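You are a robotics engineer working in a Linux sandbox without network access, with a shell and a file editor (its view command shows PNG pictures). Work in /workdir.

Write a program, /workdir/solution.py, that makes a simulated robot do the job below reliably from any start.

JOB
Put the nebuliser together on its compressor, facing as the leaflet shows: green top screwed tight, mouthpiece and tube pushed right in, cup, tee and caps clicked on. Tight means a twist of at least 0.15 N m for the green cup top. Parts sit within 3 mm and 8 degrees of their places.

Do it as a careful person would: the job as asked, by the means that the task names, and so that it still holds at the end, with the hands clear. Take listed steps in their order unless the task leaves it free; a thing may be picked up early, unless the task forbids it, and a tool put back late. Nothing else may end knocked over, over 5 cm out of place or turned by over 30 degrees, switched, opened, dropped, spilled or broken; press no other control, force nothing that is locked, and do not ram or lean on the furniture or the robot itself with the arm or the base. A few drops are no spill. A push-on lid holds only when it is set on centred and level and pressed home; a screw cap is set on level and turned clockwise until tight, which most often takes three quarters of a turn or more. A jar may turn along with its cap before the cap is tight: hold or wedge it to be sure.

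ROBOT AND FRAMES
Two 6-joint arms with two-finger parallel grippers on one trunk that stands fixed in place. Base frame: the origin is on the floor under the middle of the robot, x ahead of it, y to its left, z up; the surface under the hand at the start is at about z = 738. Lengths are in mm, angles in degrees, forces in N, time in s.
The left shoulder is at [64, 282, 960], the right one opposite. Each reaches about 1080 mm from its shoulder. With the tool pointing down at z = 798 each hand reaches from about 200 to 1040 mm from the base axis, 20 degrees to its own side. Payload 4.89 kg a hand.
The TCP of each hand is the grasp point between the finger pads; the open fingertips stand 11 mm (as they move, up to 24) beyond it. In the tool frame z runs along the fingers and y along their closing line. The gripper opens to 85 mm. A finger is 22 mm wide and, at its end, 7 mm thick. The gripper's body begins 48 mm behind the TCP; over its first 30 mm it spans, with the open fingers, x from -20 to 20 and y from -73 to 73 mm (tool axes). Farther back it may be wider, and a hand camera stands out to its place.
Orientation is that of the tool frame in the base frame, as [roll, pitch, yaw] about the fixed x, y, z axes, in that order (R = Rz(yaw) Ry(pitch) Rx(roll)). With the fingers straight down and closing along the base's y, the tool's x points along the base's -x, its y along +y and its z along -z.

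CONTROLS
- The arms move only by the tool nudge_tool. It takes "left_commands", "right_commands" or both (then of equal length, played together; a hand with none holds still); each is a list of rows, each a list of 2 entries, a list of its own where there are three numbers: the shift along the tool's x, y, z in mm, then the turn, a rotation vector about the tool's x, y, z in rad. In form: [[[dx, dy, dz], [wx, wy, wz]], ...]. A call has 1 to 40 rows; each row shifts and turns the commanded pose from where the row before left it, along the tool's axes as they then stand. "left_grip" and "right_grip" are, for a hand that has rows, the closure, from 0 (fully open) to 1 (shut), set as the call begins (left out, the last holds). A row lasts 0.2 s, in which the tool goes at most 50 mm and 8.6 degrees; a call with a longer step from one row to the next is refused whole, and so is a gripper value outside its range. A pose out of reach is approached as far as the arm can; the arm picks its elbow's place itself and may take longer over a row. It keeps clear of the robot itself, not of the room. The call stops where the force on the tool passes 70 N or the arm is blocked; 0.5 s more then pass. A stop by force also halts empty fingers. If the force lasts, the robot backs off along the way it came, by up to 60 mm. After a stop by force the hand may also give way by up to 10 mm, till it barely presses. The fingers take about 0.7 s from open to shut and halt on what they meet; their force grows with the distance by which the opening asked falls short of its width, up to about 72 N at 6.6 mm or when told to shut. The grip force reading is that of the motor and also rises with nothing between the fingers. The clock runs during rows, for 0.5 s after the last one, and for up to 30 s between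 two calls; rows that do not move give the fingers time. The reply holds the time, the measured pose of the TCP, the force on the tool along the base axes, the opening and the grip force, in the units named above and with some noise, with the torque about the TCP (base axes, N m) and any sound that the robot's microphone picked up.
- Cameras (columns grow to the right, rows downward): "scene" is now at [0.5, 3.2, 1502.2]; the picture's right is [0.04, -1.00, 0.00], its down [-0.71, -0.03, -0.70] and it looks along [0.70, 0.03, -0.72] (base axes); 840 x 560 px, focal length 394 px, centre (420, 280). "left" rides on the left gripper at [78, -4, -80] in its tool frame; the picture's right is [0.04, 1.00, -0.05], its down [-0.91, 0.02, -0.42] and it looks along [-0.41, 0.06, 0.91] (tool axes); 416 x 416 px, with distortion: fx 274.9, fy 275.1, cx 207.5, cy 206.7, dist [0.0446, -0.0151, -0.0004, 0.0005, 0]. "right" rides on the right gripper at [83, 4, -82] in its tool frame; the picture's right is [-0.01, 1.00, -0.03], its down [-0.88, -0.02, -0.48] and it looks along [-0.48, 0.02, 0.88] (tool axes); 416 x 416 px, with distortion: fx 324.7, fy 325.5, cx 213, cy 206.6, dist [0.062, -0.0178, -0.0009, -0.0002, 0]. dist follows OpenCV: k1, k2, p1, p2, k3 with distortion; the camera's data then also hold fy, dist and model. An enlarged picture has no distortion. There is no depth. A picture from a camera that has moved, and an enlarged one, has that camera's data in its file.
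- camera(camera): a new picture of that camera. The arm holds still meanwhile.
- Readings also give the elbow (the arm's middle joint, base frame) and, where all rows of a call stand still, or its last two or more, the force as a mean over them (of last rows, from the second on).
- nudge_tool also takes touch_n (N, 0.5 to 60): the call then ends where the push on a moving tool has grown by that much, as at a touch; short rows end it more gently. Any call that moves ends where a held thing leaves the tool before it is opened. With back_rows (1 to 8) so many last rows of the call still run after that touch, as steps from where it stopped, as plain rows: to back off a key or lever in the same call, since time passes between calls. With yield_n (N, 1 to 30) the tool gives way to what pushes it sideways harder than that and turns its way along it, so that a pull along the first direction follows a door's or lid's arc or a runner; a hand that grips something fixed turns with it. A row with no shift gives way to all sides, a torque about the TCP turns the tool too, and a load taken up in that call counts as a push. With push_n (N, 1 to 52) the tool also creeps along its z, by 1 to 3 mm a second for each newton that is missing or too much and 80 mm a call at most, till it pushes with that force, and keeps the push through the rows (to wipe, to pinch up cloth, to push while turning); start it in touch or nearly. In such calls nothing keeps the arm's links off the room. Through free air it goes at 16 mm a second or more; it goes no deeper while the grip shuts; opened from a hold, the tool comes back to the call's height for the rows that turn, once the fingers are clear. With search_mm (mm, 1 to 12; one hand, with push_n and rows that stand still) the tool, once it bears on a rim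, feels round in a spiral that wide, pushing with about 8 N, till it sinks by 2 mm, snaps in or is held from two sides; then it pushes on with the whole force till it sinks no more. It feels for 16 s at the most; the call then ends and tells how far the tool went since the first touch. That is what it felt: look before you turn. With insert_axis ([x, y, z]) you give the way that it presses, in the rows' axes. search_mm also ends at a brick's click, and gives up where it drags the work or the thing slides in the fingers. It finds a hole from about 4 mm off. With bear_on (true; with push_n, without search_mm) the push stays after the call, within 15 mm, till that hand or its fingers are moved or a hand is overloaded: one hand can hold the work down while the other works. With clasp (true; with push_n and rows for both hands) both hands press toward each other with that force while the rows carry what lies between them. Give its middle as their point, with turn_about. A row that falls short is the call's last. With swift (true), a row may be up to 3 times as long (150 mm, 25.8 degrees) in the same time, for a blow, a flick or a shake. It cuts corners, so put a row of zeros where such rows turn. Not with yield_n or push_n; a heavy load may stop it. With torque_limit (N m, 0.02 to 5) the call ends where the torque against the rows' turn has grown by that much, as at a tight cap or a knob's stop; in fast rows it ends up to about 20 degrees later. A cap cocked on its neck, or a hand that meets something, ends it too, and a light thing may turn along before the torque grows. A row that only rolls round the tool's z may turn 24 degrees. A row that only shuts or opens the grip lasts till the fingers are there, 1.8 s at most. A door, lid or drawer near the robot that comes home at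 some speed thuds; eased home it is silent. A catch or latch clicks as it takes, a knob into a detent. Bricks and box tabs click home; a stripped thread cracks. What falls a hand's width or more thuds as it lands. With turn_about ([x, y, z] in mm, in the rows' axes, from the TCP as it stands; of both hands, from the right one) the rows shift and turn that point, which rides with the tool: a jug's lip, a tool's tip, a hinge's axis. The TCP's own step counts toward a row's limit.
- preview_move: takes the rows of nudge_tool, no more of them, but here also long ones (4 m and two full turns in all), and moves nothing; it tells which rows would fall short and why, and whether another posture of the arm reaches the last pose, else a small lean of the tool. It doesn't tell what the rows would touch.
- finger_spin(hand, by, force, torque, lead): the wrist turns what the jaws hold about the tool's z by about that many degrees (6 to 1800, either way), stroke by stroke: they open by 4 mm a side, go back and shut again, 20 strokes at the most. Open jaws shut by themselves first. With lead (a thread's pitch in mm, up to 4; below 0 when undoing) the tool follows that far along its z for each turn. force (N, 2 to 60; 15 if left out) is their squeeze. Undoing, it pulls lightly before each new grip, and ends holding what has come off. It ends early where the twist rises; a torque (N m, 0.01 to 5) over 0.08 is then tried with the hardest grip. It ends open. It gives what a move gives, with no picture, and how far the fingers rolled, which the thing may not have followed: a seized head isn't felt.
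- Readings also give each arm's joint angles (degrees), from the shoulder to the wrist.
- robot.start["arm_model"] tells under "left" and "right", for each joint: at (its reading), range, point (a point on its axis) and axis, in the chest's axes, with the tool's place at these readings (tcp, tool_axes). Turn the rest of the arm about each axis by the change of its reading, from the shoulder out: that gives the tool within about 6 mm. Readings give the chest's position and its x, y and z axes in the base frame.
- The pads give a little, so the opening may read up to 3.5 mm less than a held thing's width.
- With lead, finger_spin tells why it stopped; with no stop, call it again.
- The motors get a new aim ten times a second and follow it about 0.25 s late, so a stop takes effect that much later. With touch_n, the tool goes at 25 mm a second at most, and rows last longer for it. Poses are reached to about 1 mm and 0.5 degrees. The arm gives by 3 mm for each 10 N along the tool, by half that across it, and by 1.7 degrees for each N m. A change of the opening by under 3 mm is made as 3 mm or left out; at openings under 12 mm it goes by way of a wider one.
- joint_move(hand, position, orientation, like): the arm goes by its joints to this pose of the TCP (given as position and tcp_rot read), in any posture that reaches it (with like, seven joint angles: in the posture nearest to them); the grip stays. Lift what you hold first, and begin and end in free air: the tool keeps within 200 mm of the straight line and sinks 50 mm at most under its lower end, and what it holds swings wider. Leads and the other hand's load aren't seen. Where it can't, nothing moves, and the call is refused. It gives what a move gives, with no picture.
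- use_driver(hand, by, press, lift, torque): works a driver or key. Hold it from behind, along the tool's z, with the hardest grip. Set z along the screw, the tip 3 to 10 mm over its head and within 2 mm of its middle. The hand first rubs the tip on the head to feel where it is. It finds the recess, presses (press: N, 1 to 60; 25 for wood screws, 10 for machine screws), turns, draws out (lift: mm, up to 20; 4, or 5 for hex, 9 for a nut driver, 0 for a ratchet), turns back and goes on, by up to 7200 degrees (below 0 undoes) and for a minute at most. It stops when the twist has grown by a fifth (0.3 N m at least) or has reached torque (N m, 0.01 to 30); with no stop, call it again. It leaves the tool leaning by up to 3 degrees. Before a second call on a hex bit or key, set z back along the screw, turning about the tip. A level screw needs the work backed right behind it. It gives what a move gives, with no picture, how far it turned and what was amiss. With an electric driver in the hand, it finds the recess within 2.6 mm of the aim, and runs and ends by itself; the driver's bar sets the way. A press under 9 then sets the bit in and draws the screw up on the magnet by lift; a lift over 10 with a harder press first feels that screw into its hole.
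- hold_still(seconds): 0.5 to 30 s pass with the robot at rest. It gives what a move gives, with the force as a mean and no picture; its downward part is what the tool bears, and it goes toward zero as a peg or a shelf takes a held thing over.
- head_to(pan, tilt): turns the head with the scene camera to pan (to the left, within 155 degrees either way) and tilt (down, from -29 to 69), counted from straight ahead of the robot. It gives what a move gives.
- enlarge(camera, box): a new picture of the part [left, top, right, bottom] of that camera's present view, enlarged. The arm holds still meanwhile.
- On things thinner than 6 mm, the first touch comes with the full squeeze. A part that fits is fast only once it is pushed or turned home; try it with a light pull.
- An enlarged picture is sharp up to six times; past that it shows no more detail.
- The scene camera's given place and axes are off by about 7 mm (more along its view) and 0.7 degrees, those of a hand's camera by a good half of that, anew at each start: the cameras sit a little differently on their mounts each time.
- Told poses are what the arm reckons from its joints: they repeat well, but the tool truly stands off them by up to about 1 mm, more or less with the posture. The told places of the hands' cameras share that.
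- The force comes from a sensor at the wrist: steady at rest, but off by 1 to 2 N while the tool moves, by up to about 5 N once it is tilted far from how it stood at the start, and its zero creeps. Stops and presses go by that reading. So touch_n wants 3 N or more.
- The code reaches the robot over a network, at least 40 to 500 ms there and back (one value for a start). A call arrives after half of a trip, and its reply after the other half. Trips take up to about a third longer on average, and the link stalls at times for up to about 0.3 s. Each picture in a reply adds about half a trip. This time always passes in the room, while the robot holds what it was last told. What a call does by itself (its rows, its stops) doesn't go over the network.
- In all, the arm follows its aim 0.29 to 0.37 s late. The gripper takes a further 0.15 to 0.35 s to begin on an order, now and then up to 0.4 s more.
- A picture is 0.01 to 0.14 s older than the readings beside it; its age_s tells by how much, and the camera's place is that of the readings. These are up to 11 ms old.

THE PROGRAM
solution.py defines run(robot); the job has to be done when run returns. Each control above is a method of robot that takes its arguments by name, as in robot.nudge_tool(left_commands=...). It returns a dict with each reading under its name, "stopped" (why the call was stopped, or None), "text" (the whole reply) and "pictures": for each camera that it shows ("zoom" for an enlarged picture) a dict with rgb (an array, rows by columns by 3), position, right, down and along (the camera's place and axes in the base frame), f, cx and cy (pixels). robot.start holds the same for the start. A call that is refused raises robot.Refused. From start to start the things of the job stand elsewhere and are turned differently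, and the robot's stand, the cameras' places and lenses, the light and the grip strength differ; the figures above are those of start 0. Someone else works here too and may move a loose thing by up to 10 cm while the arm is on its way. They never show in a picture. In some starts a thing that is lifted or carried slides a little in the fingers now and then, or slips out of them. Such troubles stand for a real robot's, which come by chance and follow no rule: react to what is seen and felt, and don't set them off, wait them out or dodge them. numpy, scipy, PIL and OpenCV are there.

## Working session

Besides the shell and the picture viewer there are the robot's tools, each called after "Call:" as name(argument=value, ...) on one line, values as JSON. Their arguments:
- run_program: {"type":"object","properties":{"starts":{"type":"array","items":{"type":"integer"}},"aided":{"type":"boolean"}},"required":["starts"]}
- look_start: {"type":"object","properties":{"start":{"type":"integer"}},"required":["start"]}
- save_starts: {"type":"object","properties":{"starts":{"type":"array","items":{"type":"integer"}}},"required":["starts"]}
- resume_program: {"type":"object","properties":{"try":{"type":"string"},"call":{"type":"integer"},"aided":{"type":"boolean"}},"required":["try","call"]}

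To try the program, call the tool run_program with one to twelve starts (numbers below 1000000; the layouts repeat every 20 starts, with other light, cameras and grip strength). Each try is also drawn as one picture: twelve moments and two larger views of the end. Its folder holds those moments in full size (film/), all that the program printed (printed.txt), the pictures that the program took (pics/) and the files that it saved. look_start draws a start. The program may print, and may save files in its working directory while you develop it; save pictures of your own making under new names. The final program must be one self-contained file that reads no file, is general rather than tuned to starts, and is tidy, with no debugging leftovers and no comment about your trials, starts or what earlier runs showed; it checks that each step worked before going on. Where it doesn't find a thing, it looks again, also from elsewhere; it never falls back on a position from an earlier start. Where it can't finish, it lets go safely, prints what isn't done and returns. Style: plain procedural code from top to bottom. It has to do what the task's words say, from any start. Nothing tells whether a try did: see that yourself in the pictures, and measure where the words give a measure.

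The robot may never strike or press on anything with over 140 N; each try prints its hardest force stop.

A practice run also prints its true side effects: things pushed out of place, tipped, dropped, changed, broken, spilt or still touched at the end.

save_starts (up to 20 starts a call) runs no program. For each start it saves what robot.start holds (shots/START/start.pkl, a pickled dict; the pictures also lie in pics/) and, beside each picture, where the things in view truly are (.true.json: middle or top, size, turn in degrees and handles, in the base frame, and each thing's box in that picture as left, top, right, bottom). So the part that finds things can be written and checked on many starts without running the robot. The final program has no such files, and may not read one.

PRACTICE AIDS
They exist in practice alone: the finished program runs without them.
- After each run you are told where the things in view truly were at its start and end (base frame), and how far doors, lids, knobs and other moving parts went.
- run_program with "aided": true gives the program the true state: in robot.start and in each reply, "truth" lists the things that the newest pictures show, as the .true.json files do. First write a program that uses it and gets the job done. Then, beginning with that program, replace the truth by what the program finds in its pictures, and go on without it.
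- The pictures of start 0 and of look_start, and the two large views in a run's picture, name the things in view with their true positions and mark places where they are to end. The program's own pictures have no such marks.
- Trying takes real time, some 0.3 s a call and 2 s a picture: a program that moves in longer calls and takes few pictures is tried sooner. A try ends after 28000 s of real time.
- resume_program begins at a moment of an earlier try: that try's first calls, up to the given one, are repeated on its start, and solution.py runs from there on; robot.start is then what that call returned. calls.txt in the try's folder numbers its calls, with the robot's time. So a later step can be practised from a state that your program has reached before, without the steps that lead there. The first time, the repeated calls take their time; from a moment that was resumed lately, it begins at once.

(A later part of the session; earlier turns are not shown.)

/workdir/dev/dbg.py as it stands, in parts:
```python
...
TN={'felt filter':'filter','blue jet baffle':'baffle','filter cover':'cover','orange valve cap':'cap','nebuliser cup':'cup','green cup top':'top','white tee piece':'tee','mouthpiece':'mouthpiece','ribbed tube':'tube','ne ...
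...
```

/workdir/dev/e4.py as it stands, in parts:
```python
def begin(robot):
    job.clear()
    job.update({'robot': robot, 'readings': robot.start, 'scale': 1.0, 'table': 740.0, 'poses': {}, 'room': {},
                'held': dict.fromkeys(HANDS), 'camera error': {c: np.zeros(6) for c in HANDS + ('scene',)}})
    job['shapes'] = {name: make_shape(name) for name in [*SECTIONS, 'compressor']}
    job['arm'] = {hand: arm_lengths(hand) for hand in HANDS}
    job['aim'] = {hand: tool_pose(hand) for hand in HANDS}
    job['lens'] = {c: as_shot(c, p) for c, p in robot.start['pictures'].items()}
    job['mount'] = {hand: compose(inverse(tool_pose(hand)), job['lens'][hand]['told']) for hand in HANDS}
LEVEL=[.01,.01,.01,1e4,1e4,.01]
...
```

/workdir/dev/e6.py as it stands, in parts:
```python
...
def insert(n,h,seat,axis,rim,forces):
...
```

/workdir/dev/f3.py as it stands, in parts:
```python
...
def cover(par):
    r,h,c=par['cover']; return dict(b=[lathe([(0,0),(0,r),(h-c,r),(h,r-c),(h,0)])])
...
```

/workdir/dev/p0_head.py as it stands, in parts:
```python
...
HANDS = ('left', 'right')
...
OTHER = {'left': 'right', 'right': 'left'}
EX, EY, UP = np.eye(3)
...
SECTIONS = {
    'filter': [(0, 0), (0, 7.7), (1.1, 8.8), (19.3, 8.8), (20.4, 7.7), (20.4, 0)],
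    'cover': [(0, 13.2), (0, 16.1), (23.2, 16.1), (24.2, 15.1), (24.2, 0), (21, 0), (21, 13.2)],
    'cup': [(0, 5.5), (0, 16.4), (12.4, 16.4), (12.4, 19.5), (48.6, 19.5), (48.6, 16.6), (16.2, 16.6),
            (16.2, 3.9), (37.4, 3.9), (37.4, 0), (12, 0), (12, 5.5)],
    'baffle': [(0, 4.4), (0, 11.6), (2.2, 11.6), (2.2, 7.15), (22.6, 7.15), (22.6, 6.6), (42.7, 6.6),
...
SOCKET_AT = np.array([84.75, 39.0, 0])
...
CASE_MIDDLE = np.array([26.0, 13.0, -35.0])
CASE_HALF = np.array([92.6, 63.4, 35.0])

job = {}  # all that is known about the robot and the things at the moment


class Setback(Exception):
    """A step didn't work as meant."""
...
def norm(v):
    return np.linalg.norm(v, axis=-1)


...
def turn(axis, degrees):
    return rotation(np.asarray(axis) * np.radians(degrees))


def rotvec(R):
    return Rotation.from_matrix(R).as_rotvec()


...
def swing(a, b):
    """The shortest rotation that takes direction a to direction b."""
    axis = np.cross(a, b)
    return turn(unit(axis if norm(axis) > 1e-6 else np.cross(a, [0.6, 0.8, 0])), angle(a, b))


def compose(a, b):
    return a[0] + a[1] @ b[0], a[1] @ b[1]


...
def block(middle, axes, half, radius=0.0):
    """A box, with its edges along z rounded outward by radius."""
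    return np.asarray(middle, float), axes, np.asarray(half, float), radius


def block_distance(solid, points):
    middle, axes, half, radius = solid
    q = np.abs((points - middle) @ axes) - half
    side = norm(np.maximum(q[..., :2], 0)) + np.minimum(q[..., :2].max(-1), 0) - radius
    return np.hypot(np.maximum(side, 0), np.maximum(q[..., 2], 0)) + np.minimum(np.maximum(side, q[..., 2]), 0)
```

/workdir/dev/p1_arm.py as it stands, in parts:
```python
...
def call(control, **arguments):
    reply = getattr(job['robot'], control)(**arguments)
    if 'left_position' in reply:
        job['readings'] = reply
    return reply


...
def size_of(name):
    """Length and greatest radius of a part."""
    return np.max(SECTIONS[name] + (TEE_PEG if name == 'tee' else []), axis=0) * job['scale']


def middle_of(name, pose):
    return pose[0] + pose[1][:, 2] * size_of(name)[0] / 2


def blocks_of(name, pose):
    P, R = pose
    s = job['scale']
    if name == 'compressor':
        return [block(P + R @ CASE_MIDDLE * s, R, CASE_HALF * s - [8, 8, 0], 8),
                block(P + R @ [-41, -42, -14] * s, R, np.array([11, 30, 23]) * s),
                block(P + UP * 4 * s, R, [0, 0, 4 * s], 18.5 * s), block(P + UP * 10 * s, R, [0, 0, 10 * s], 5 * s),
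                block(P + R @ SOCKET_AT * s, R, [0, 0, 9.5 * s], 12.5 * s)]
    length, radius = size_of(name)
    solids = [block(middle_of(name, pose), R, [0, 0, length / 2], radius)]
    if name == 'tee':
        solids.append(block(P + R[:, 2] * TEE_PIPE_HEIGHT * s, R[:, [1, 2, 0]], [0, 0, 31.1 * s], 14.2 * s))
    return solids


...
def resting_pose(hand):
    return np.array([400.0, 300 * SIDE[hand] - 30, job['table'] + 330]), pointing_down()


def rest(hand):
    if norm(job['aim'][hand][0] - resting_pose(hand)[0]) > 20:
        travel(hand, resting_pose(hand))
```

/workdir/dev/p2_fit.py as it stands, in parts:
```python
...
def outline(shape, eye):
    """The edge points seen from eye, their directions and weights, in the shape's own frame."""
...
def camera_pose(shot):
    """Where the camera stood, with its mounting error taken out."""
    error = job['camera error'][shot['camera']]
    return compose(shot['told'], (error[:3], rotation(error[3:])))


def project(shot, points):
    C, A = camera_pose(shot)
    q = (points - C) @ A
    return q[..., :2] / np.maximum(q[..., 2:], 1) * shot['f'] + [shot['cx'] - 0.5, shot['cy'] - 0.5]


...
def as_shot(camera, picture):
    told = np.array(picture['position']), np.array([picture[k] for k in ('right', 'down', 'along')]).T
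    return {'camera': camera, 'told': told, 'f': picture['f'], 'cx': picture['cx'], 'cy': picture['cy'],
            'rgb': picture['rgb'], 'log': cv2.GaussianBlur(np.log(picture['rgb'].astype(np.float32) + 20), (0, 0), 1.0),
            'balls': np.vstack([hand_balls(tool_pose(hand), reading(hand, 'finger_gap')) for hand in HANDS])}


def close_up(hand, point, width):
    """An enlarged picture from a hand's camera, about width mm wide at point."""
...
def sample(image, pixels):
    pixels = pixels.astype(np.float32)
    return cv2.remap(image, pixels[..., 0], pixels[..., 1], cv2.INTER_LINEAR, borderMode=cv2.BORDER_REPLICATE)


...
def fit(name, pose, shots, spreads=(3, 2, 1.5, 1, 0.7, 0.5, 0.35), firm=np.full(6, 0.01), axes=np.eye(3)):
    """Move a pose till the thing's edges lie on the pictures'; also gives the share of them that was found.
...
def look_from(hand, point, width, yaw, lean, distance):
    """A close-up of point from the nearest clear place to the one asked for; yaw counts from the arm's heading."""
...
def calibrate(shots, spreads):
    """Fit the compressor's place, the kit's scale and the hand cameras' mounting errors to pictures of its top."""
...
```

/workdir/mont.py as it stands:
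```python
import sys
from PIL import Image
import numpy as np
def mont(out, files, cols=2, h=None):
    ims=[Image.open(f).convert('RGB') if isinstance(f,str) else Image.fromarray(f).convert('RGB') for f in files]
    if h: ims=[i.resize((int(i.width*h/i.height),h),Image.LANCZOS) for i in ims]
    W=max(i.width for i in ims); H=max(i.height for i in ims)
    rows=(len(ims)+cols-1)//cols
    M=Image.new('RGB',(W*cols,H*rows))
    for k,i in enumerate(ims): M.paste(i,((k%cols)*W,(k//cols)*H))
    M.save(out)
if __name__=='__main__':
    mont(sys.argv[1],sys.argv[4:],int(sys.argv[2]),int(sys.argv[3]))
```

View /tmp/m.png

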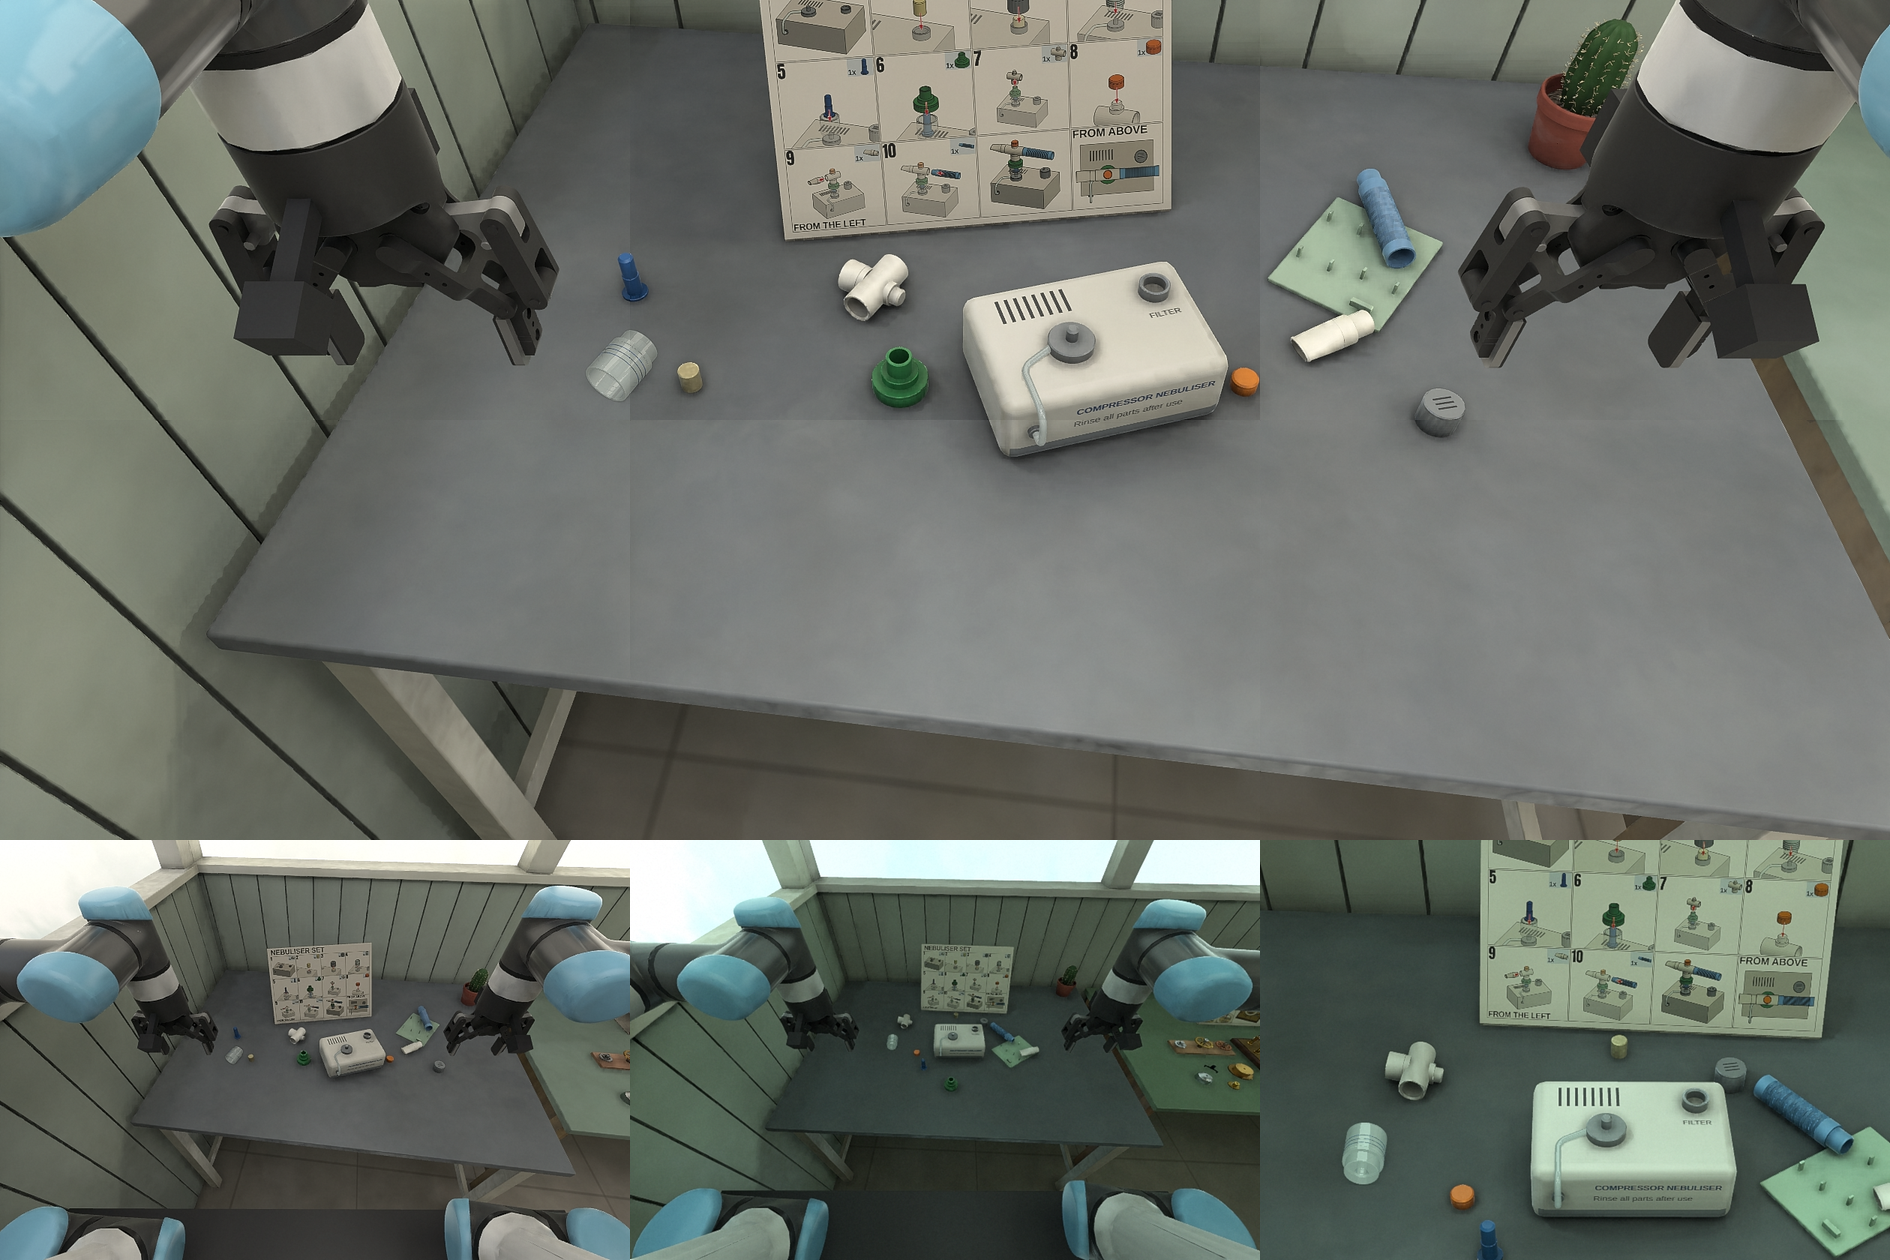

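```bash
cd /workdir && python3 - <<'E'
import re
p='dev/p0_head.py'; s=open(p).read()
s=s.replace('''
job = {}''','''SLOTS = [(7.9, y, 0.8) for y in (-4.9, 0, 4.9)]  # in the cover's top: half length, y, half width

# Colours against the table's, as logarithms: brightness, red over green, blue over green.
COLOURS = {'cap': (0.2, 0.45, -0.45), 'top': (-0.4, -0.47, -0.35), 'baffle': (-0.4, -0.33, 0.34),
           'tube': (0.1, -0.2, 0.19), 'filter': (0.35, 0.06, -0.26), 'tee': (0.65, 0.05, -0.055),
           'mouthpiece': (0.65, 0.05, -0.055), 'cup': (0.5, -0.02, -0.015), 'cover': (0.15, 0.01, 0),
           'paper': (0.65, 0.055, -0.065), 'rack': (0.4, -0.1, -0.13), 'pot': (-0.2, 0.45, -0.2)}
# How far each part may be tipped about its x axis when it lies loose.
RESTING = {'filter': (0, 90), 'cover': (0, 90, 180), 'cup': (0, 90, 180), 'baffle': (0, 97), 'top': (0, 90, 117, 180),
           'tee': (0, 91, 101), 'cap': (0, 90, 180), 'mouthpiece': (78, 90, 101, 110), 'tube': (82, 90, 98)}

CELL = 2.0
GRID = np.stack(np.meshgrid(np.arange(150, 1302, CELL), np.arange(-800, 800, CELL), 0, indexing='ij'), -1)[:, :, 0]

job = {}''')
open(p,'w').write(s)
p='dev/p1_arm.py'; s=open(p).read()
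s=s.replace("job['table'] + 330]","job['table'] + 420]")
s=s.replace("    if 'left_position' in reply:\n","    job['snaps'] += 'snap' in reply['text']\n    if 'left_position' in reply:\n")
open(p,'w').write(s)
p='dev/p2_fit.py'; s=open(p).read()
s=s.replace("""    if name == 'tee':
        bodies +=""","""    if name == 'cover':
        lines = [[(x, y + dy, max(SECTIONS[name])[0]), EX] for length, y, half in SLOTS for dy in (-half, half)
                 for x in np.linspace(1 - length, length - 1, 9)]
    if name == 'tee':
        bodies +=""")
open(p,'w').write(s)
E
cat > dev/p3_find.py <<'E'
# ---------------------------------------------------------------- finding things

def overview():
    """One sharp picture of the whole table, joined from enlarged ones, with both arms drawn back."""
    for hand in HANDS:
        rest(hand)
    whole = call('camera', camera='scene')['pictures']['scene']
    left, top, width, height, zoom = 105, 165, 210, 140, 4
    rows = []
    for v in (top, top + height):
        tiles = []
        for u in (left, left + width, left + 2 * width):
            tile = call('enlarge', camera='scene', box=[u, v, u + width, v + height])['pictures']['zoom']['rgb']
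            tiles.append(tile * np.float32(whole['rgb'][v:v + height, u:u + width].mean() / tile.mean()))
        rows.append(np.hstack(tiles))
    rgb = np.vstack(rows)
    return as_shot('scene', dict(whole, rgb=rgb * (85 / np.median(rgb)), f=whole['f'] * zoom,
                                 cx=(whole['cx'] - left) * zoom, cy=(whole['cy'] - top) * zoom))


def covered(shot, solids):
    """The pixels that the hands and these blocks cover."""
    C, A = camera_pose(shot)
    mask = np.zeros(shot['rgb'].shape[:2], np.uint8)
    hands = [block(ball[:3], A, [0, 0, 0], ball[3] + 8) for ball in shot['balls'] if (ball[:3] - C) @ A[:, 2] > 45]
    corners = np.array([(x, y, z) for x in (-1, 1) for y in (-1, 1) for z in (-1, 1)])
    ring = np.array([turn(UP, a) @ EX for a in range(0, 360, 30)])
    for middle, axes, half, radius in hands + solids:
        points = middle + (corners[:, None] * half + ring * radius).reshape(-1, 3) @ axes.T
        cv2.fillConvexPoly(mask, cv2.convexHull(np.clip(project(shot, points), -9000, 9000).astype(np.int32)), 1)
    return mask


def on_table(points):
    """How far inside the table's edges points lie."""
    return -block_distance(job['table top'], points)


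def plan_view(shot, height, solids=()):
    """A picture as seen from straight above on a level: each cell's colour against the table's, and if it is seen."""
    pixels = project(shot, GRID + UP * (job['table'] + height))
    inside = ((pixels > 1) & (pixels < np.array(shot['rgb'].shape[1::-1]) - 2)).all(-1)
    seen = inside & (sample(covered(shot, list(solids)), pixels) == 0)
    colour = sample(shot['log'], pixels) @ np.array([[1 / 3, 1, 0], [1 / 3, -1, -1], [1 / 3, 0, 1]], np.float32)
    bare = seen & (on_table(GRID) > 0)
    return colour - (np.median(colour[bare], axis=0) if bare.any() else 0), seen


def likeness(colour, name):
    wanted = np.array(COLOURS[name])
    tint = 0.025 + 0.3 * norm(wanted[1:])
    return np.exp(-0.5 * (((colour - wanted) / [0.3, tint, tint]) ** 2).sum(-1))


def place_pattern(cells, patches, yaws, height):
    """The level pose in which patches (weight, x, y, half x, half y, rounding) gather most from cells, and how well."""
    reach = int(max(np.hypot(abs(x) + a, abs(y) + b) + r for _, x, y, a, b, r in patches) / CELL) + 1
    steps = np.arange(-reach, reach + 1) * CELL
    around = np.stack(np.meshgrid(steps, steps, 0, indexing='ij'), -1)[:, :, 0]
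    pattern = sum(weight * (block_distance(block((x, y, 0), np.eye(3), (a, b, 1), r), around) < 0)
                  for weight, x, y, a, b, r in patches).astype(np.float32)
    results = []
    for yaw in yaws:
        turned = cv2.warpAffine(pattern, cv2.getRotationMatrix2D((reach, reach), float(yaw), 1), pattern.shape)
        sums = cv2.filter2D(cells.astype(np.float32), -1, turned, borderType=cv2.BORDER_CONSTANT)
        place = GRID.reshape(-1, 3)[sums.argmax()] + UP * (job['table'] + height)
        results.append(((place, turn(UP, yaw)), sums.max() / np.abs(pattern).sum()))
    return max(results, key=lambda result: result[1])


def marked(shot, height, name, solids=()):
    """A plan view with 1 where it has this colour, -1 where not and 0 where nothing is seen."""
    colour, seen = plan_view(shot, height, solids)
    return np.where(likeness(colour, name) > 0.3, 1, -1) * seen


def find_room(shot):
    """The table's edges, the wall beside it, the leaflet and the potted plant."""
    colour, seen = plan_view(shot, 0)
    bluish = np.clip(colour[..., 2] / 0.025 + 1, -1, 1) * seen
    (P, R), _ = place_pattern(bluish, [(1, 0, 280, 350, 20, 0), (-1, 0, 320, 350, 20, 0),
                                       (1, -330, 0, 20, 300, 0), (-1, -370, 0, 20, 300, 0)], range(-15, 16), 0)
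    job['table top'] = block(P + R @ [80, -305, 0], R, [425, 605, 2000])
    job['room']['table'] = block(P - UP * 50, R, [1500, 1500, 50])
    job['room']['side wall'] = block(P + R @ [0, 405, 0], R, [1500, 100, 900])
    job['room']['back wall'] = block(P + R @ [600, 0, 0], R, [100, 1500, 900])
    (P, R), _ = place_pattern(marked(shot, 0, 'paper'), [(2, 30, 0, 30, 200, 0), (-1, 20, 0, 40, 235, 0)],
                              range(-20, 21), 0)
    R = R @ turn(EY, 35)
    job['room']['leaflet'] = block(P + R @ [4, 0, 158], R, [4, 212, 162])
    (P, R), match = place_pattern(marked(shot, 30, 'pot') * (on_table(GRID) > -30), [(1, 0, 0, 0, 0, 36)], [0], 30)
    if match > 0.2:
        job['room']['plant'] = block(P + UP * 90, R, [0, 0, 120], 62)


def spot_compressor(shot):
    """The compressor's pose from the dark marks on its white top."""
    s = job['scale']
    x, y = CASE_MIDDLE[:2] * s
    patches = [(1.5, x, y, 82 * s, 53 * s, 8), (-0.5, x, y, 98 * s, 69 * s, 8), (-3, 0, 0, 0, 0, 18 * s),
               (-6, *SOCKET_AT[:2] * s, 0, 0, 13 * s), (-1, -15 * s, 49 * s, 29 * s, 13 * s, 0)]
    height = 2 * CASE_HALF[2] * s
    (P, R), match = place_pattern(marked(shot, height + 5, 'paper', [job['room']['leaflet']]), patches,
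                                  range(0, 360, 3), height)
    if match < 0.3:
        raise Setback('the compressor is not seen')
    return P, R


E
sed -i "s/'held': dict.fromkeys(HANDS),/'snaps': 0, 'table top': block([600, 0, 0], np.eye(3), [200, 350, 2000]), 'held': dict.fromkeys(HANDS),/" dev/e4.py
cat > dev/off.py <<'E'
import pickle,json,time,sys
sys.path.insert(0,'/workdir')
from mont import mont
for f in 'p0_head p1_arm p2_fit p3_find dbg e4'.split(): exec(compile(open(f'/workdir/dev/{f}.py').read(),f,'exec'))
class Fake: pass
def load(s):
    r=Fake(); r.start=pickle.load(open(f'/workdir/shots/{s}/start.pkl','rb')); begin(r)
    T={}
    for c in('scene','right','left'):
        for t in json.load(open(f'/workdir/shots/{s}/pics/000_{c}.true.json'))['things']: T[TN.get(t['name'],t['name'])]=t
    return T
def yaw_of(R): return np.degrees(np.arctan2(R[1,0],R[0,0]))
E
cat > /tmp/t.py <<'E'
exec(open('/workdir/dev/off.py').read())
ims=[]
_pp=place_pattern
def place_pattern(*a):
    r=_pp(*a); print('%.2f'%r[1],end=' '); return r
for s in range(20):
    T=load(s); sh=job['lens']['scene']; t=time.time()
    find_room(sh); P,R=spot_compressor(sh); c=T['compressor']
    print(s,(P+R@[26,3,0]-c['centre'])[:2],round(yaw_of(R)-c['yaw']),round(yaw_of(job['table top'][1])),'%.1fs'%(time.time()-t))
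    im=sample(sh['rgb'],project(sh,GRID+UP*job['table']))
    for b in [job['table top'],*blocks_of('compressor',(P,R))[:1]]+[job['room'][k] for k in('leaflet','plant') if k in job['room']]:
        im[np.abs(block_distance(b,GRID+UP*(job['table']+4)))<2.5]=(255,0,0)
    ims.append(np.ascontiguousarray(im[::-1,::-1]))
mont('/tmp/m.png',ims,5,280)
E
python3 /tmp/t.py
```

```text
0.67 0.48 0.80 0.78 0 [-24.18  14.35] 1 -4 3.8s
0.86 0.46 0.42 0.81 1 [ -5.1  -10.15] -1 -4 3.7s
0.67 0.68 0.25 0.71 2 [20.2   4.86] 1 4 3.6s
0.85 0.46 0.00 0.75 3 [-8.63 -1.66] -2 -1 3.9s
0.70 0.58 0.39 0.80 4 [-22.81  13.66] 1 0 3.9s
0.84 0.46 0.45 0.83 5 [-7.73 -3.17] -1 -3 3.8s
0.68 0.64 1.00 0.72 6 [  8.1  -15.85] -3 -8 3.9s
0.75 0.55 0.93 0.75 7 [-8.37 -8.34] 0 -7 3.9s
0.48 0.56 0.01 0.77 8 [-47.47   4.94] 4 6 3.7s
0.80 0.52 1.00 0.70 9 [-10.65  -4.52] 2 -2 3.9s
0.81 0.34 1.00 0.75 10 [2.12 8.64] 1 -7 3.9s
0.88 0.70 0.92 0.71 11 [ 2.17 -0.73] 1 -1 3.7s
0.80 0.76 0.14 0.73 12 [-4. -6.] 0 -3 3.7s
0.72 0.57 0.00 0.84 13 [-12.83  12.11] 1 -2 4.1s
0.51 0.67 1.00 0.75 14 [22.03  0.79] -1 4 3.6s
0.46 0.65 0.73 0.80 15 [-1.54  7.3 ] -1 3 3.8s
0.78 0.56 0.00 0.75 16 [-4.85  4.9 ] -1 -5 4.0s
0.66 0.53 0.86 0.70 17 [ 0.32 -5.83] -1 3 4.0s
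0.77 0.43 0.07 0.79 18 [-7.12 -7.64] 0 -2 3.8s
0.60 0.60 0.02 0.84 19 [-29.73   8.83] 2 4 3.7s
```

View /tmp/m.png

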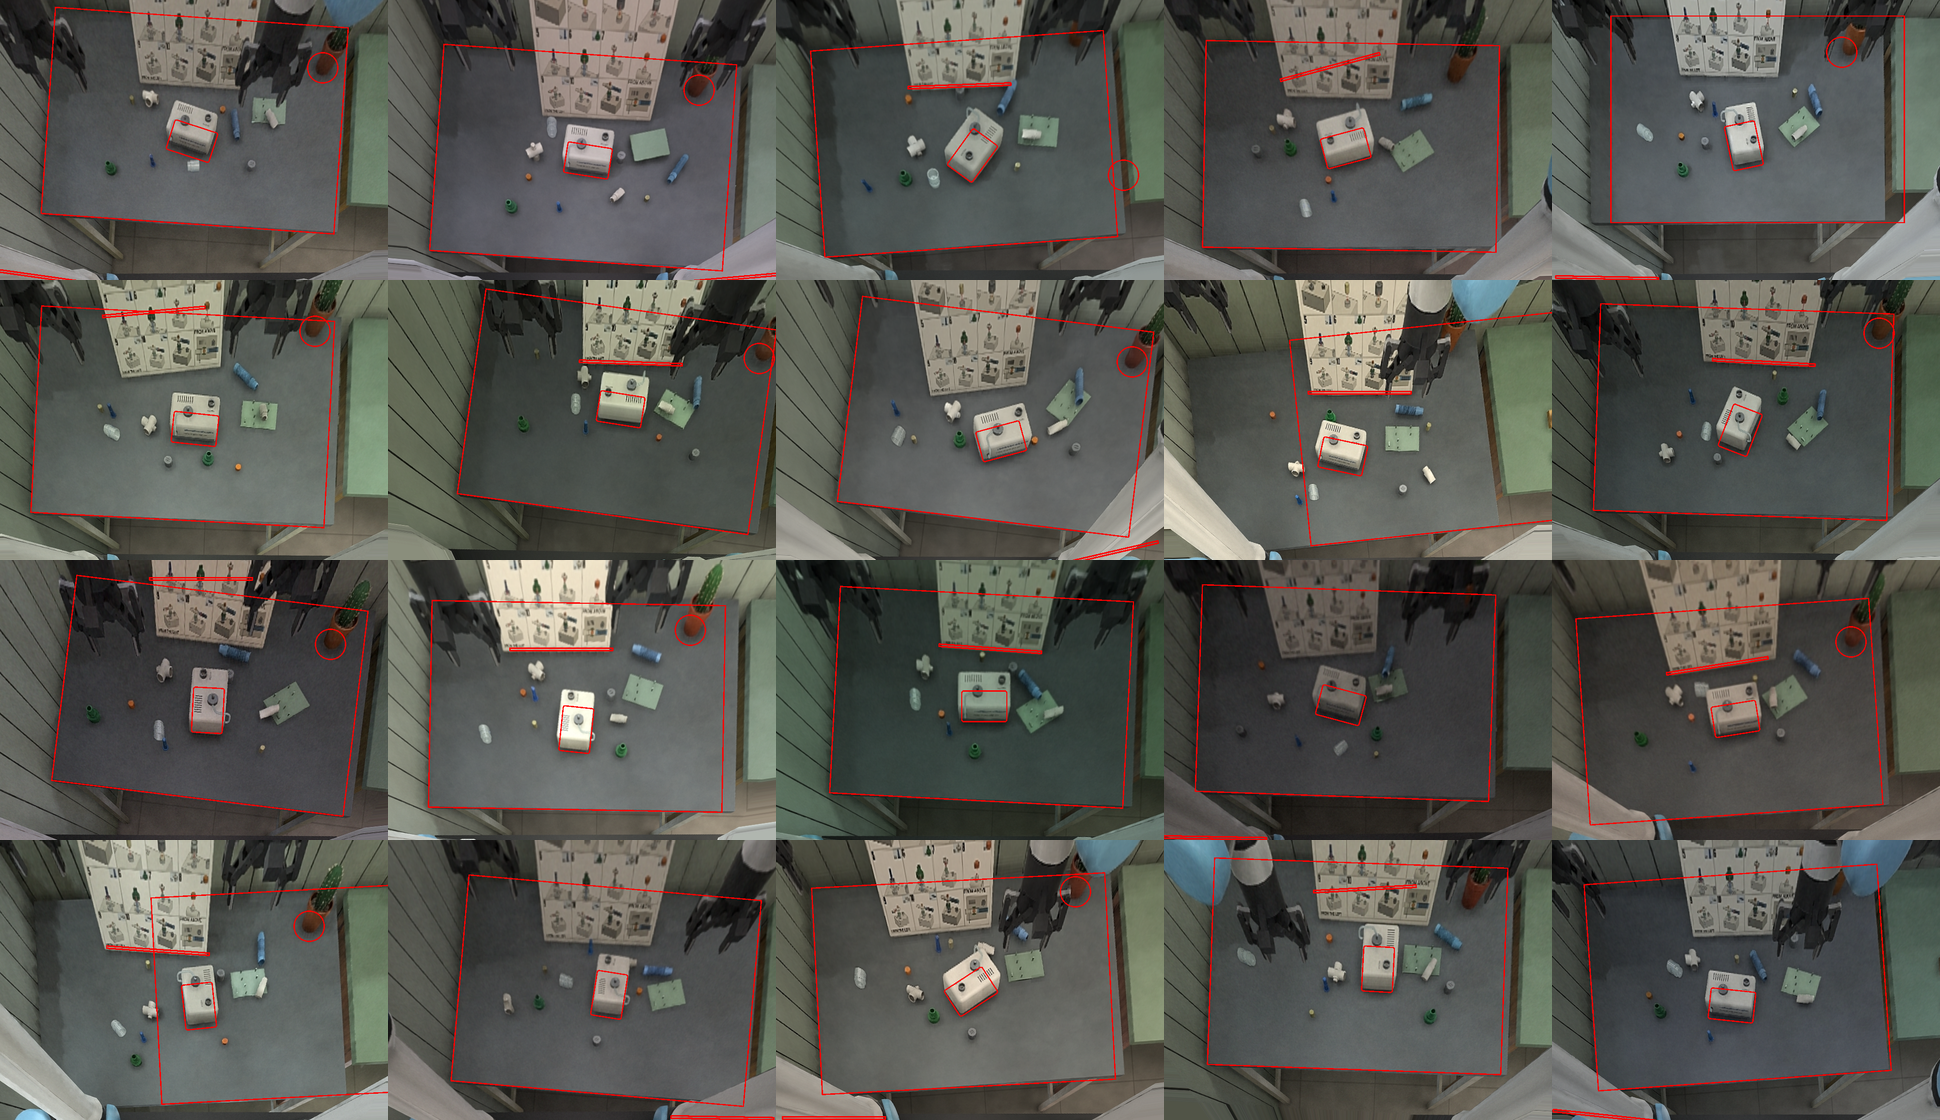

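```bash
cd /workdir && python3 - <<'E'
p='dev/p3_find.py'; s=open(p).read()
a=s.index('def plan_view'); b=s.index('def likeness')
s=s[:a]+'''def colour_at(shot, pixels):
    return sample(shot['log'], pixels) @ np.array([[1 / 3, 1, 0], [1 / 3, -1, -1], [1 / 3, 0, 1]], np.float32)


def plan_view(shot, height, solids=()):
    """A picture as seen from straight above on a level: each cell's colour against the table's, and if it is seen."""
    pixels = project(shot, GRID + UP * (job['table'] + height))
    inside = ((pixels > 1) & (pixels < np.array(shot['rgb'].shape[1::-1]) - 2)).all(-1)
    seen = inside & (sample(covered(shot, list(solids)), pixels) == 0)
    colour = colour_at(shot, pixels)
    if shot['camera'] not in job['table colour']:
        job['table colour'][shot['camera']] = np.median(colour[seen & (on_table(GRID) > 0)], axis=0)
    return colour - job['table colour'][shot['camera']], seen


'''+s[b:]
a=s.index('def find_room'); b=s.index('def spot_compressor')
s=s[:a]+'''def find_leaflet(shot):
    """The leaflet, from its bright foot on the table."""
    colour, seen = plan_view(shot, 0)
    bright = np.clip(colour[..., 0] / 0.25 - 1, -1, 1) * seen * (on_table(GRID) > 40)
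    (P, R), match = place_pattern(bright, [(1, 8, 0, 8, 200, 0), (-1, -12, 0, 12, 200, 0),
                                           (-1, 8, 225, 8, 20, 0), (-1, 8, -225, 8, 20, 0)], range(-20, 21), 0)
    if match > 0.4:
        R = R @ turn(EY, 35)
        job['room']['leaflet'] = block(P + R @ [2, 0, 158], R, [4, 210, 162])


def find_room(shot):
    """The table's edges, the walls beside it, the potted plant and the leaflet."""
    colour, seen = plan_view(shot, 0)
    bluish = np.clip(colour[..., 2], -0.13, 0.04) * seen
    (P, R), _ = place_pattern(bluish, [(1, 0, 288, 350, 11, 0), (-1, 0, 312, 350, 11, 0),
                                       (1, -338, 0, 11, 300, 0), (-1, -362, 0, 11, 300, 0)], range(-15, 16), 0)
    job['table top'] = block(P + R @ [80, -305, 0], R, [420, 605, 2000])
    job['room']['table'] = block(P - UP * 50, R, [1500, 1500, 50])
    job['room']['side wall'] = block(P + R @ [0, 400, 0], R, [1500, 100, 900])
    job['room']['back wall'] = block(P + R @ [600, 0, 0], R, [100, 1500, 900])
    (P, R), match = place_pattern(marked(shot, 30, 'pot') * (on_table(GRID) > -20), [(1, 0, 0, 0, 0, 36)], [0], 30)
    if match > 0.3:
        job['room']['plant'] = block(P + UP * 90, R, [0, 0, 120], 62)
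    find_leaflet(shot)


'''+s[b:]
s=s.replace("marked(shot, height + 5, 'paper', [job['room']['leaflet']]), patches,\n                                  range(0, 360, 3), height)","marked(shot, height + 5, 'paper', standing_about()), patches,\n                                  range(0, 360, 3), height)")
s=s.replace("def spot_compressor","""def standing_about():
    return [job['room'][name] for name in ('leaflet', 'plant') if name in job['room']]


def spot_compressor""")
s+='''def find_compressor(scene):
    """Measure the compressor with both hands' cameras, which also gives the table's height and sets all cameras true."""
    job['poses']['compressor'] = spot_compressor(scene)
    shots = []
    for hand in HANDS:
        point = compose(job['poses']['compressor'], (np.array([25, 25, 0]), np.eye(3)))[0]
        job['poses']['compressor'] = spot_compressor(look_from(hand, point, 420, 0, -20, 380))
        shots.append(close_up(hand, point, 210))
        point = compose(job['poses']['compressor'], (np.array([25, 25, 0]), np.eye(3)))[0]
        shots += [look_from(hand, point, 190, *view) for view in ((-80, -10, 170), (0, 30, 190), (80, 15, 330))]
        rest(hand)
    if calibrate(shots, [7] * 5 + [5] * 4 + [3] * 4 + [2, 2, 1.5, 1.5, 1, 1, 0.7, 0.5, 0.4, 0.4]) < 0.5:
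        raise Setback('the compressor is not measured well')
    job['table'] = job['poses']['compressor'][0][2] - 2 * CASE_HALF[2] * job['scale']
    C, A = camera_pose(scene)
    job['camera error']['scene'][3:] += rotvec(swing(spot_compressor(scene)[0] - C,
                                                     job['poses']['compressor'][0] - C)) @ A


def edge_maps(shot, point, half):
    """How strong the edges are in eight directions round a point, at a pixel a mm."""
    per_mm = shot['f'] / norm(point - camera_pose(shot)[0])
    steps = np.arange(-half, half + 1) * per_mm
    pixels = project(shot, point) + np.stack(np.meshgrid(steps, steps), -1)
    down, right = np.gradient(sample(cv2.GaussianBlur(shot['log'], (0, 0), 0.4 * per_mm), pixels), axis=(0, 1))
    rise = np.array([norm(right * np.cos(a) + down * np.sin(a)) for a in np.arange(8) * np.pi / 8])
    rise = np.maximum(rise - 1.5 * np.roll(rise, 4, 0), 0)
    return ndimage.gaussian_filter(rise / (rise + 0.06), (0, 0.8, 0.8)), pixels[0, 0], per_mm


def points_of(name, pose):
    return job['shapes'][name]['rims'][:, 0] @ pose[1].T * job['scale'] + pose[0]


def set_on(name, R, point):
    """The pose of a part that rests with its middle over point."""
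    P = point - middle_of(name, (0, R))
    return P + UP * (point[2] - points_of(name, (P, R))[:, 2].min()), R


def resting_turns(name):
    for tip in RESTING[name]:
        every = {'tube': 5, 'mouthpiece': 8}.get(name, 12)
        yaws = range(0, 360, every) if tip % 180 else range(0, 180, every) if name in ('tee', 'cover') else [0]
        yield from (turn(UP, yaw) @ turn(EX, tip) for yaw in yaws)


def colour_share(name, pose, shots):
    middle = middle_of(name, pose)
    points = middle + (points_of(name, pose) - middle) * 0.75
    return np.mean([likeness(colour_at(shot, project(shot, points)[None]) - job['table colour'][shot['camera']], name)
                    for shot in shots])


def recognise(name, shots, point, reach):
    """The pose of a part that rests within reach of point, and the share of its edges that the pictures show."""
    maps = [edge_maps(shot, point, int(reach + size_of(name)[0] + 25)) for shot in shots]
    steps = np.arange(-reach, reach + 1, 1.5)
    offsets = np.stack(np.meshgrid(steps, steps, (0, 4)[:len(shots)]), -1).reshape(-1, 3)
    guesses = []
    for R in resting_turns(name):
        P, score = set_on(name, R, point)[0], 0
        for shot, (strength, corner, per_mm) in zip(shots, maps):
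            X, T, weight = (a[::2] for a in outline(job['shapes'][name], (camera_pose(shot)[0] - P) @ R / job['scale']))
            X = X @ R.T * job['scale'] + P
            along = project(shot, X + T @ R.T) - project(shot, X)
            direction = np.round(np.arctan2(along[:, 0], -along[:, 1]) * 8 / np.pi).astype(int) % 8
            stride = [1, strength.shape[2]]
            cells = np.round((project(shot, X) - corner) / per_mm).astype(int) @ stride + direction * strength[0].size
            moves = np.round((project(shot, point + offsets) - project(shot, point)) / per_mm).astype(int) @ stride
            score = score + strength.take(moves[:, None] + cells, mode='clip') @ weight / (weight.sum() + 10)
        guesses.append((score.max(), (P + offsets[score.argmax()], R)))
    fits = [fit(name, pose, shots, firm=np.full(6, 0.01) if len(shots) > 1 else LEVEL)
            for _, pose in sorted(guesses, key=lambda guess: -guess[0])[:3 * len(shots)]]
    pose, share = max(fits, key=lambda result: result[1])
    return pose, share * min(colour_share(name, pose, shots) / 0.25, 1)


def candidates(name, shot):
    """The places on the table where a picture has edges and the part's colour, the likeliest first."""
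    length, radius = size_of(name)
    known = [(middle, axes, half + 3, r) for thing, pose in job['poses'].items() if thing not in (name, 'rack')
             for middle, axes, half, r in blocks_of(thing, pose)]
    colour, seen = plan_view(shot, 14, known + standing_about())
    seen &= on_table(GRID) > 15
    edges = np.minimum(norm(np.concatenate(np.gradient(colour, axis=(0, 1)), -1)) / 0.1, 1) ** 2 * seen
    blur = 0.3 * np.sqrt(2 * radius * length) / CELL
    score = (ndimage.gaussian_filter(likeness(colour, name) * seen, blur)
             * np.minimum(ndimage.gaussian_filter(edges, blur), 0.5))
    for _ in range(6):
        point = GRID.reshape(-1, 3)[score.argmax()]
        if score.max() < 0.03:
            break
        score[norm(GRID - point) < length / 2 + 15] = 0
        yield point + UP * job['table']


def nearer_hand(point):
    return 'left' if point[1] > 0 else 'right'


def two_views(hand, point, width, lean=0):
    rest(OTHER[hand])
    return [look_from(hand, point, width, yaw, lean, 190) for yaw in (-50, 45)]


'''
open(p,'w').write(s)
p='dev/p0_head.py'; s=open(p).read()
s=s.replace("CELL = 2.0","LEVEL = [0.01, 0.01, 1e4, 1e4, 1e4, 0.01]  # for fits in which a thing may only slide and turn on its level\nCELL = 2.0").replace("'pot': (-0.2, 0.45, -0.2)","'pot': (-0.3, 0.4, -0.2)")
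open(p,'w').write(s)
E
sed -i "s/'snaps': 0,/'snaps': 0, 'table colour': {},/; /^LEVEL=/d" dev/e4.py
sed -i 's/5,280/5,230/' /tmp/t.py; python3 /tmp/t.py | cut -c1-18 | paste - - - -
```

```text
0.03 0.91 0.50 0.3	0.04 0.84 0.57 0.8	0.03 0.07 0.63 0.7	0.03 0.11 0.53 0.7
0.03 0.43 0.59 0.8	0.04 0.82 0.56 0.8	0.04 1.00 0.72 0.7	0.04 0.98 0.56 0.5
0.02 0.03 0.80 0.7	0.04 1.00 0.63 0.7	0.04 0.94 0.70 0.7	0.04 0.19 0.82 0.7
0.03 0.09 0.65 0.7	0.04 0.00 0.53 0.8	0.02 1.00 0.67 0.7	0.03 0.95 0.57 0.8
0.03 0.11 0.54 0.7	0.03 0.88 0.55 0.7	0.04 0.07 0.43 0.7	0.04 0.00 0.58 0.8
```

View /tmp/m.png

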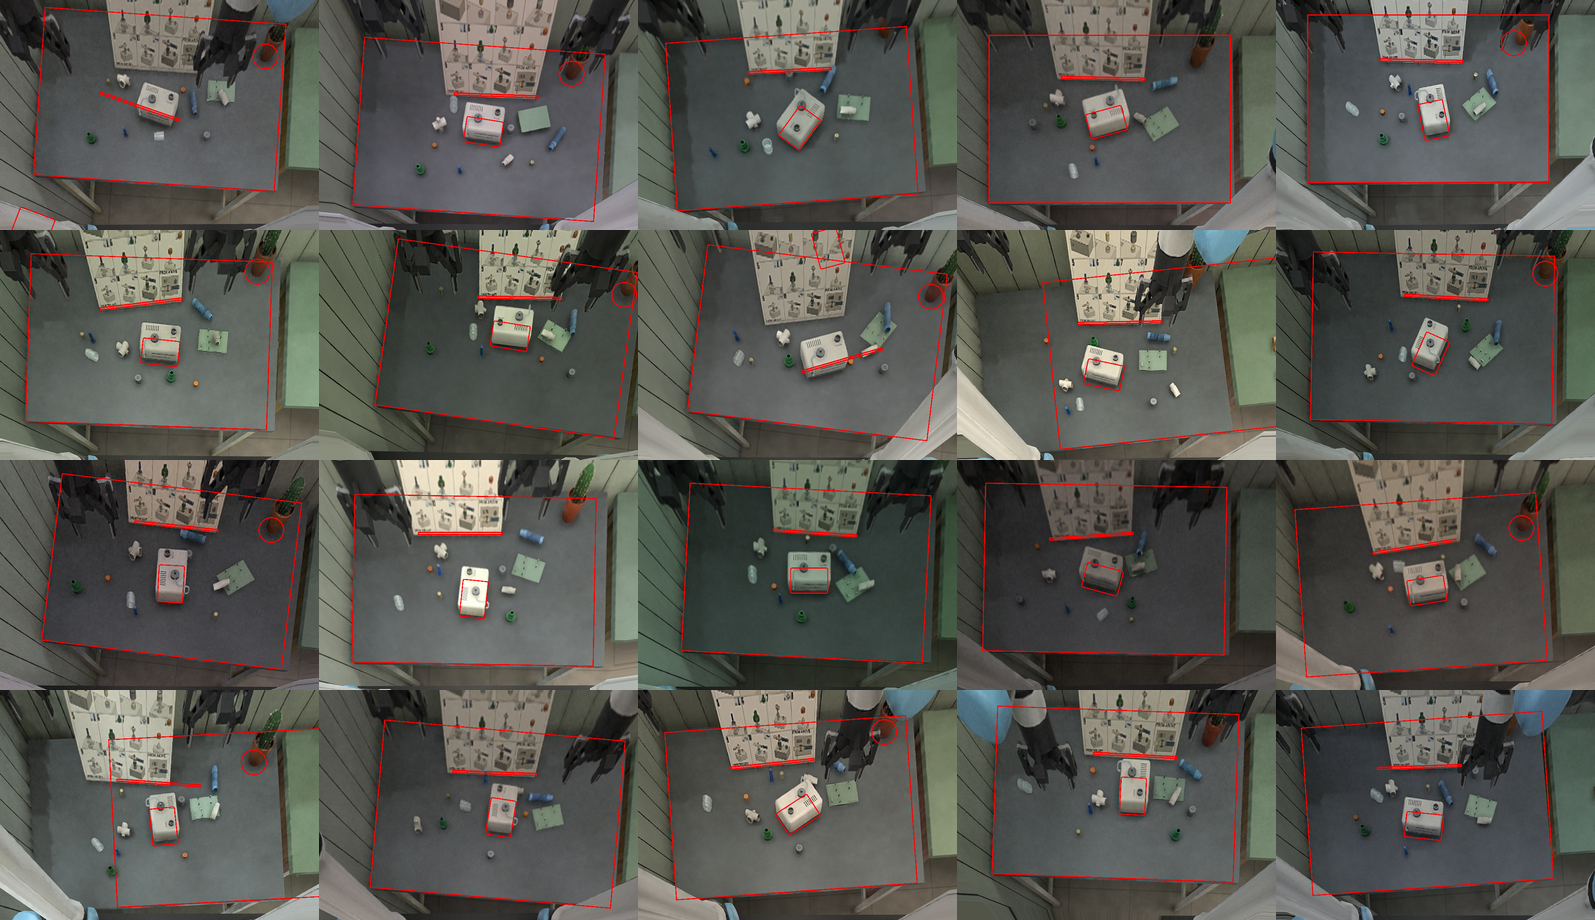

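```bash
cd /workdir && python3 - <<'E'
p='dev/p3_find.py'; s=open(p).read()
a=s.index('def find_leaflet'); b=s.index("    job['room']['table'] =")
s=s[:a]+'''def contrast(shot, channel, enough):
    """A plan view from -1 to 1 of where a cell has less or more of a colour than the cells round it."""
    colour, seen = plan_view(shot, 0)
    near, wide = (ndimage.gaussian_filter(colour[..., channel], blur / CELL) for blur in (3, 14))
    return np.clip((near - wide) / enough, -1, 1) * seen


def find_leaflet(shot):
    """The leaflet, from its bright foot on the table."""
    (P, R), match = place_pattern(contrast(shot, 0, 0.06) * (on_table(GRID) > 40),
                                  [(1, 6, 0, 6, 205, 0), (-1, -10, 0, 10, 205, 0)], range(-20, 21), 0)
    if match > 0.5:
        R = R @ turn(EY, 35)
        job['room']['leaflet'] = block(P + R @ [2, 0, 158], R, [4, 210, 162])


def find_room(shot):
    """The table, which is bluer than all round it, the walls beside it, the potted plant and the leaflet."""
    patches = [(sign, 0, 612 - 12 * sign, 400, 11, 0) for sign in (1, -1)]
    patches += [(sign / 3, 0, 20 * sign - 625, 400, 19, 0) for sign in (1, -1)]
    patches += [(sign, 12 * sign - 428, 0, 11, 550, 0) for sign in (1, -1)]
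    (P, R), _ = place_pattern(contrast(shot, 2, 0.008), patches, range(-15, 16), 0)
    job['table top'] = block(P, R, [425, 612, 2000])
'''+s[b:]
s=s.replace("[0, 400, 0], R","[0, 712, 0], R").replace("[600, 0, 0], R","[525, 0, 0], R")
s=s.replace("""    (P, R), match = place_pattern(marked(shot, 30, 'pot') * (on_table(GRID) > -20), [(1, 0, 0, 0, 0, 36)], [0], 30)
    if match > 0.3:""","""    colour, seen = plan_view(shot, 30)
    (P, R), match = place_pattern((colour[..., 1] > 0.22) & seen & (on_table(GRID) > 0), [(1, 0, 0, 0, 0, 45)], [0], 30)
    if match > 0.35:""")
open(p,'w').write(s)
p='dev/p0_head.py'; s=open(p).read()
s=s.replace("np.arange(150, 1302, CELL), np.arange(-800, 800, CELL)","np.arange(200, 1302, CELL), np.arange(-900, 900, CELL)").replace(", 'pot': (-0.3, 0.4, -0.2)","")
open(p,'w').write(s)
E
sed -i 's/5,230/5,190/' /tmp/t.py; python3 /tmp/t.py | cut -c1-19 | paste - - - -
```

```text
0.55 0.79 0.88 0.78	0.70 0.84 0.91 0.82	0.66 0.14 0.79 0.72	0.66 0.85 0.93 0.75
0.52 0.78 0.92 0.81	0.67 0.86 0.95 0.83	0.65 0.93 0.76 0.72	0.73 0.86 0.93 0.75
0.37 0.26 0.89 0.76	0.65 0.89 0.96 0.72	0.67 0.88 0.88 0.76	0.60 0.89 0.97 0.75
0.66 0.12 0.83 0.74	0.73 0.10 0.85 0.85	0.53 0.90 0.94 0.76	0.47 0.87 0.95 0.80
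0.58 0.12 0.89 0.76	0.69 0.75 0.93 0.70	0.74 0.72 0.76 0.78	0.56 0.07 0.76 0.84
```

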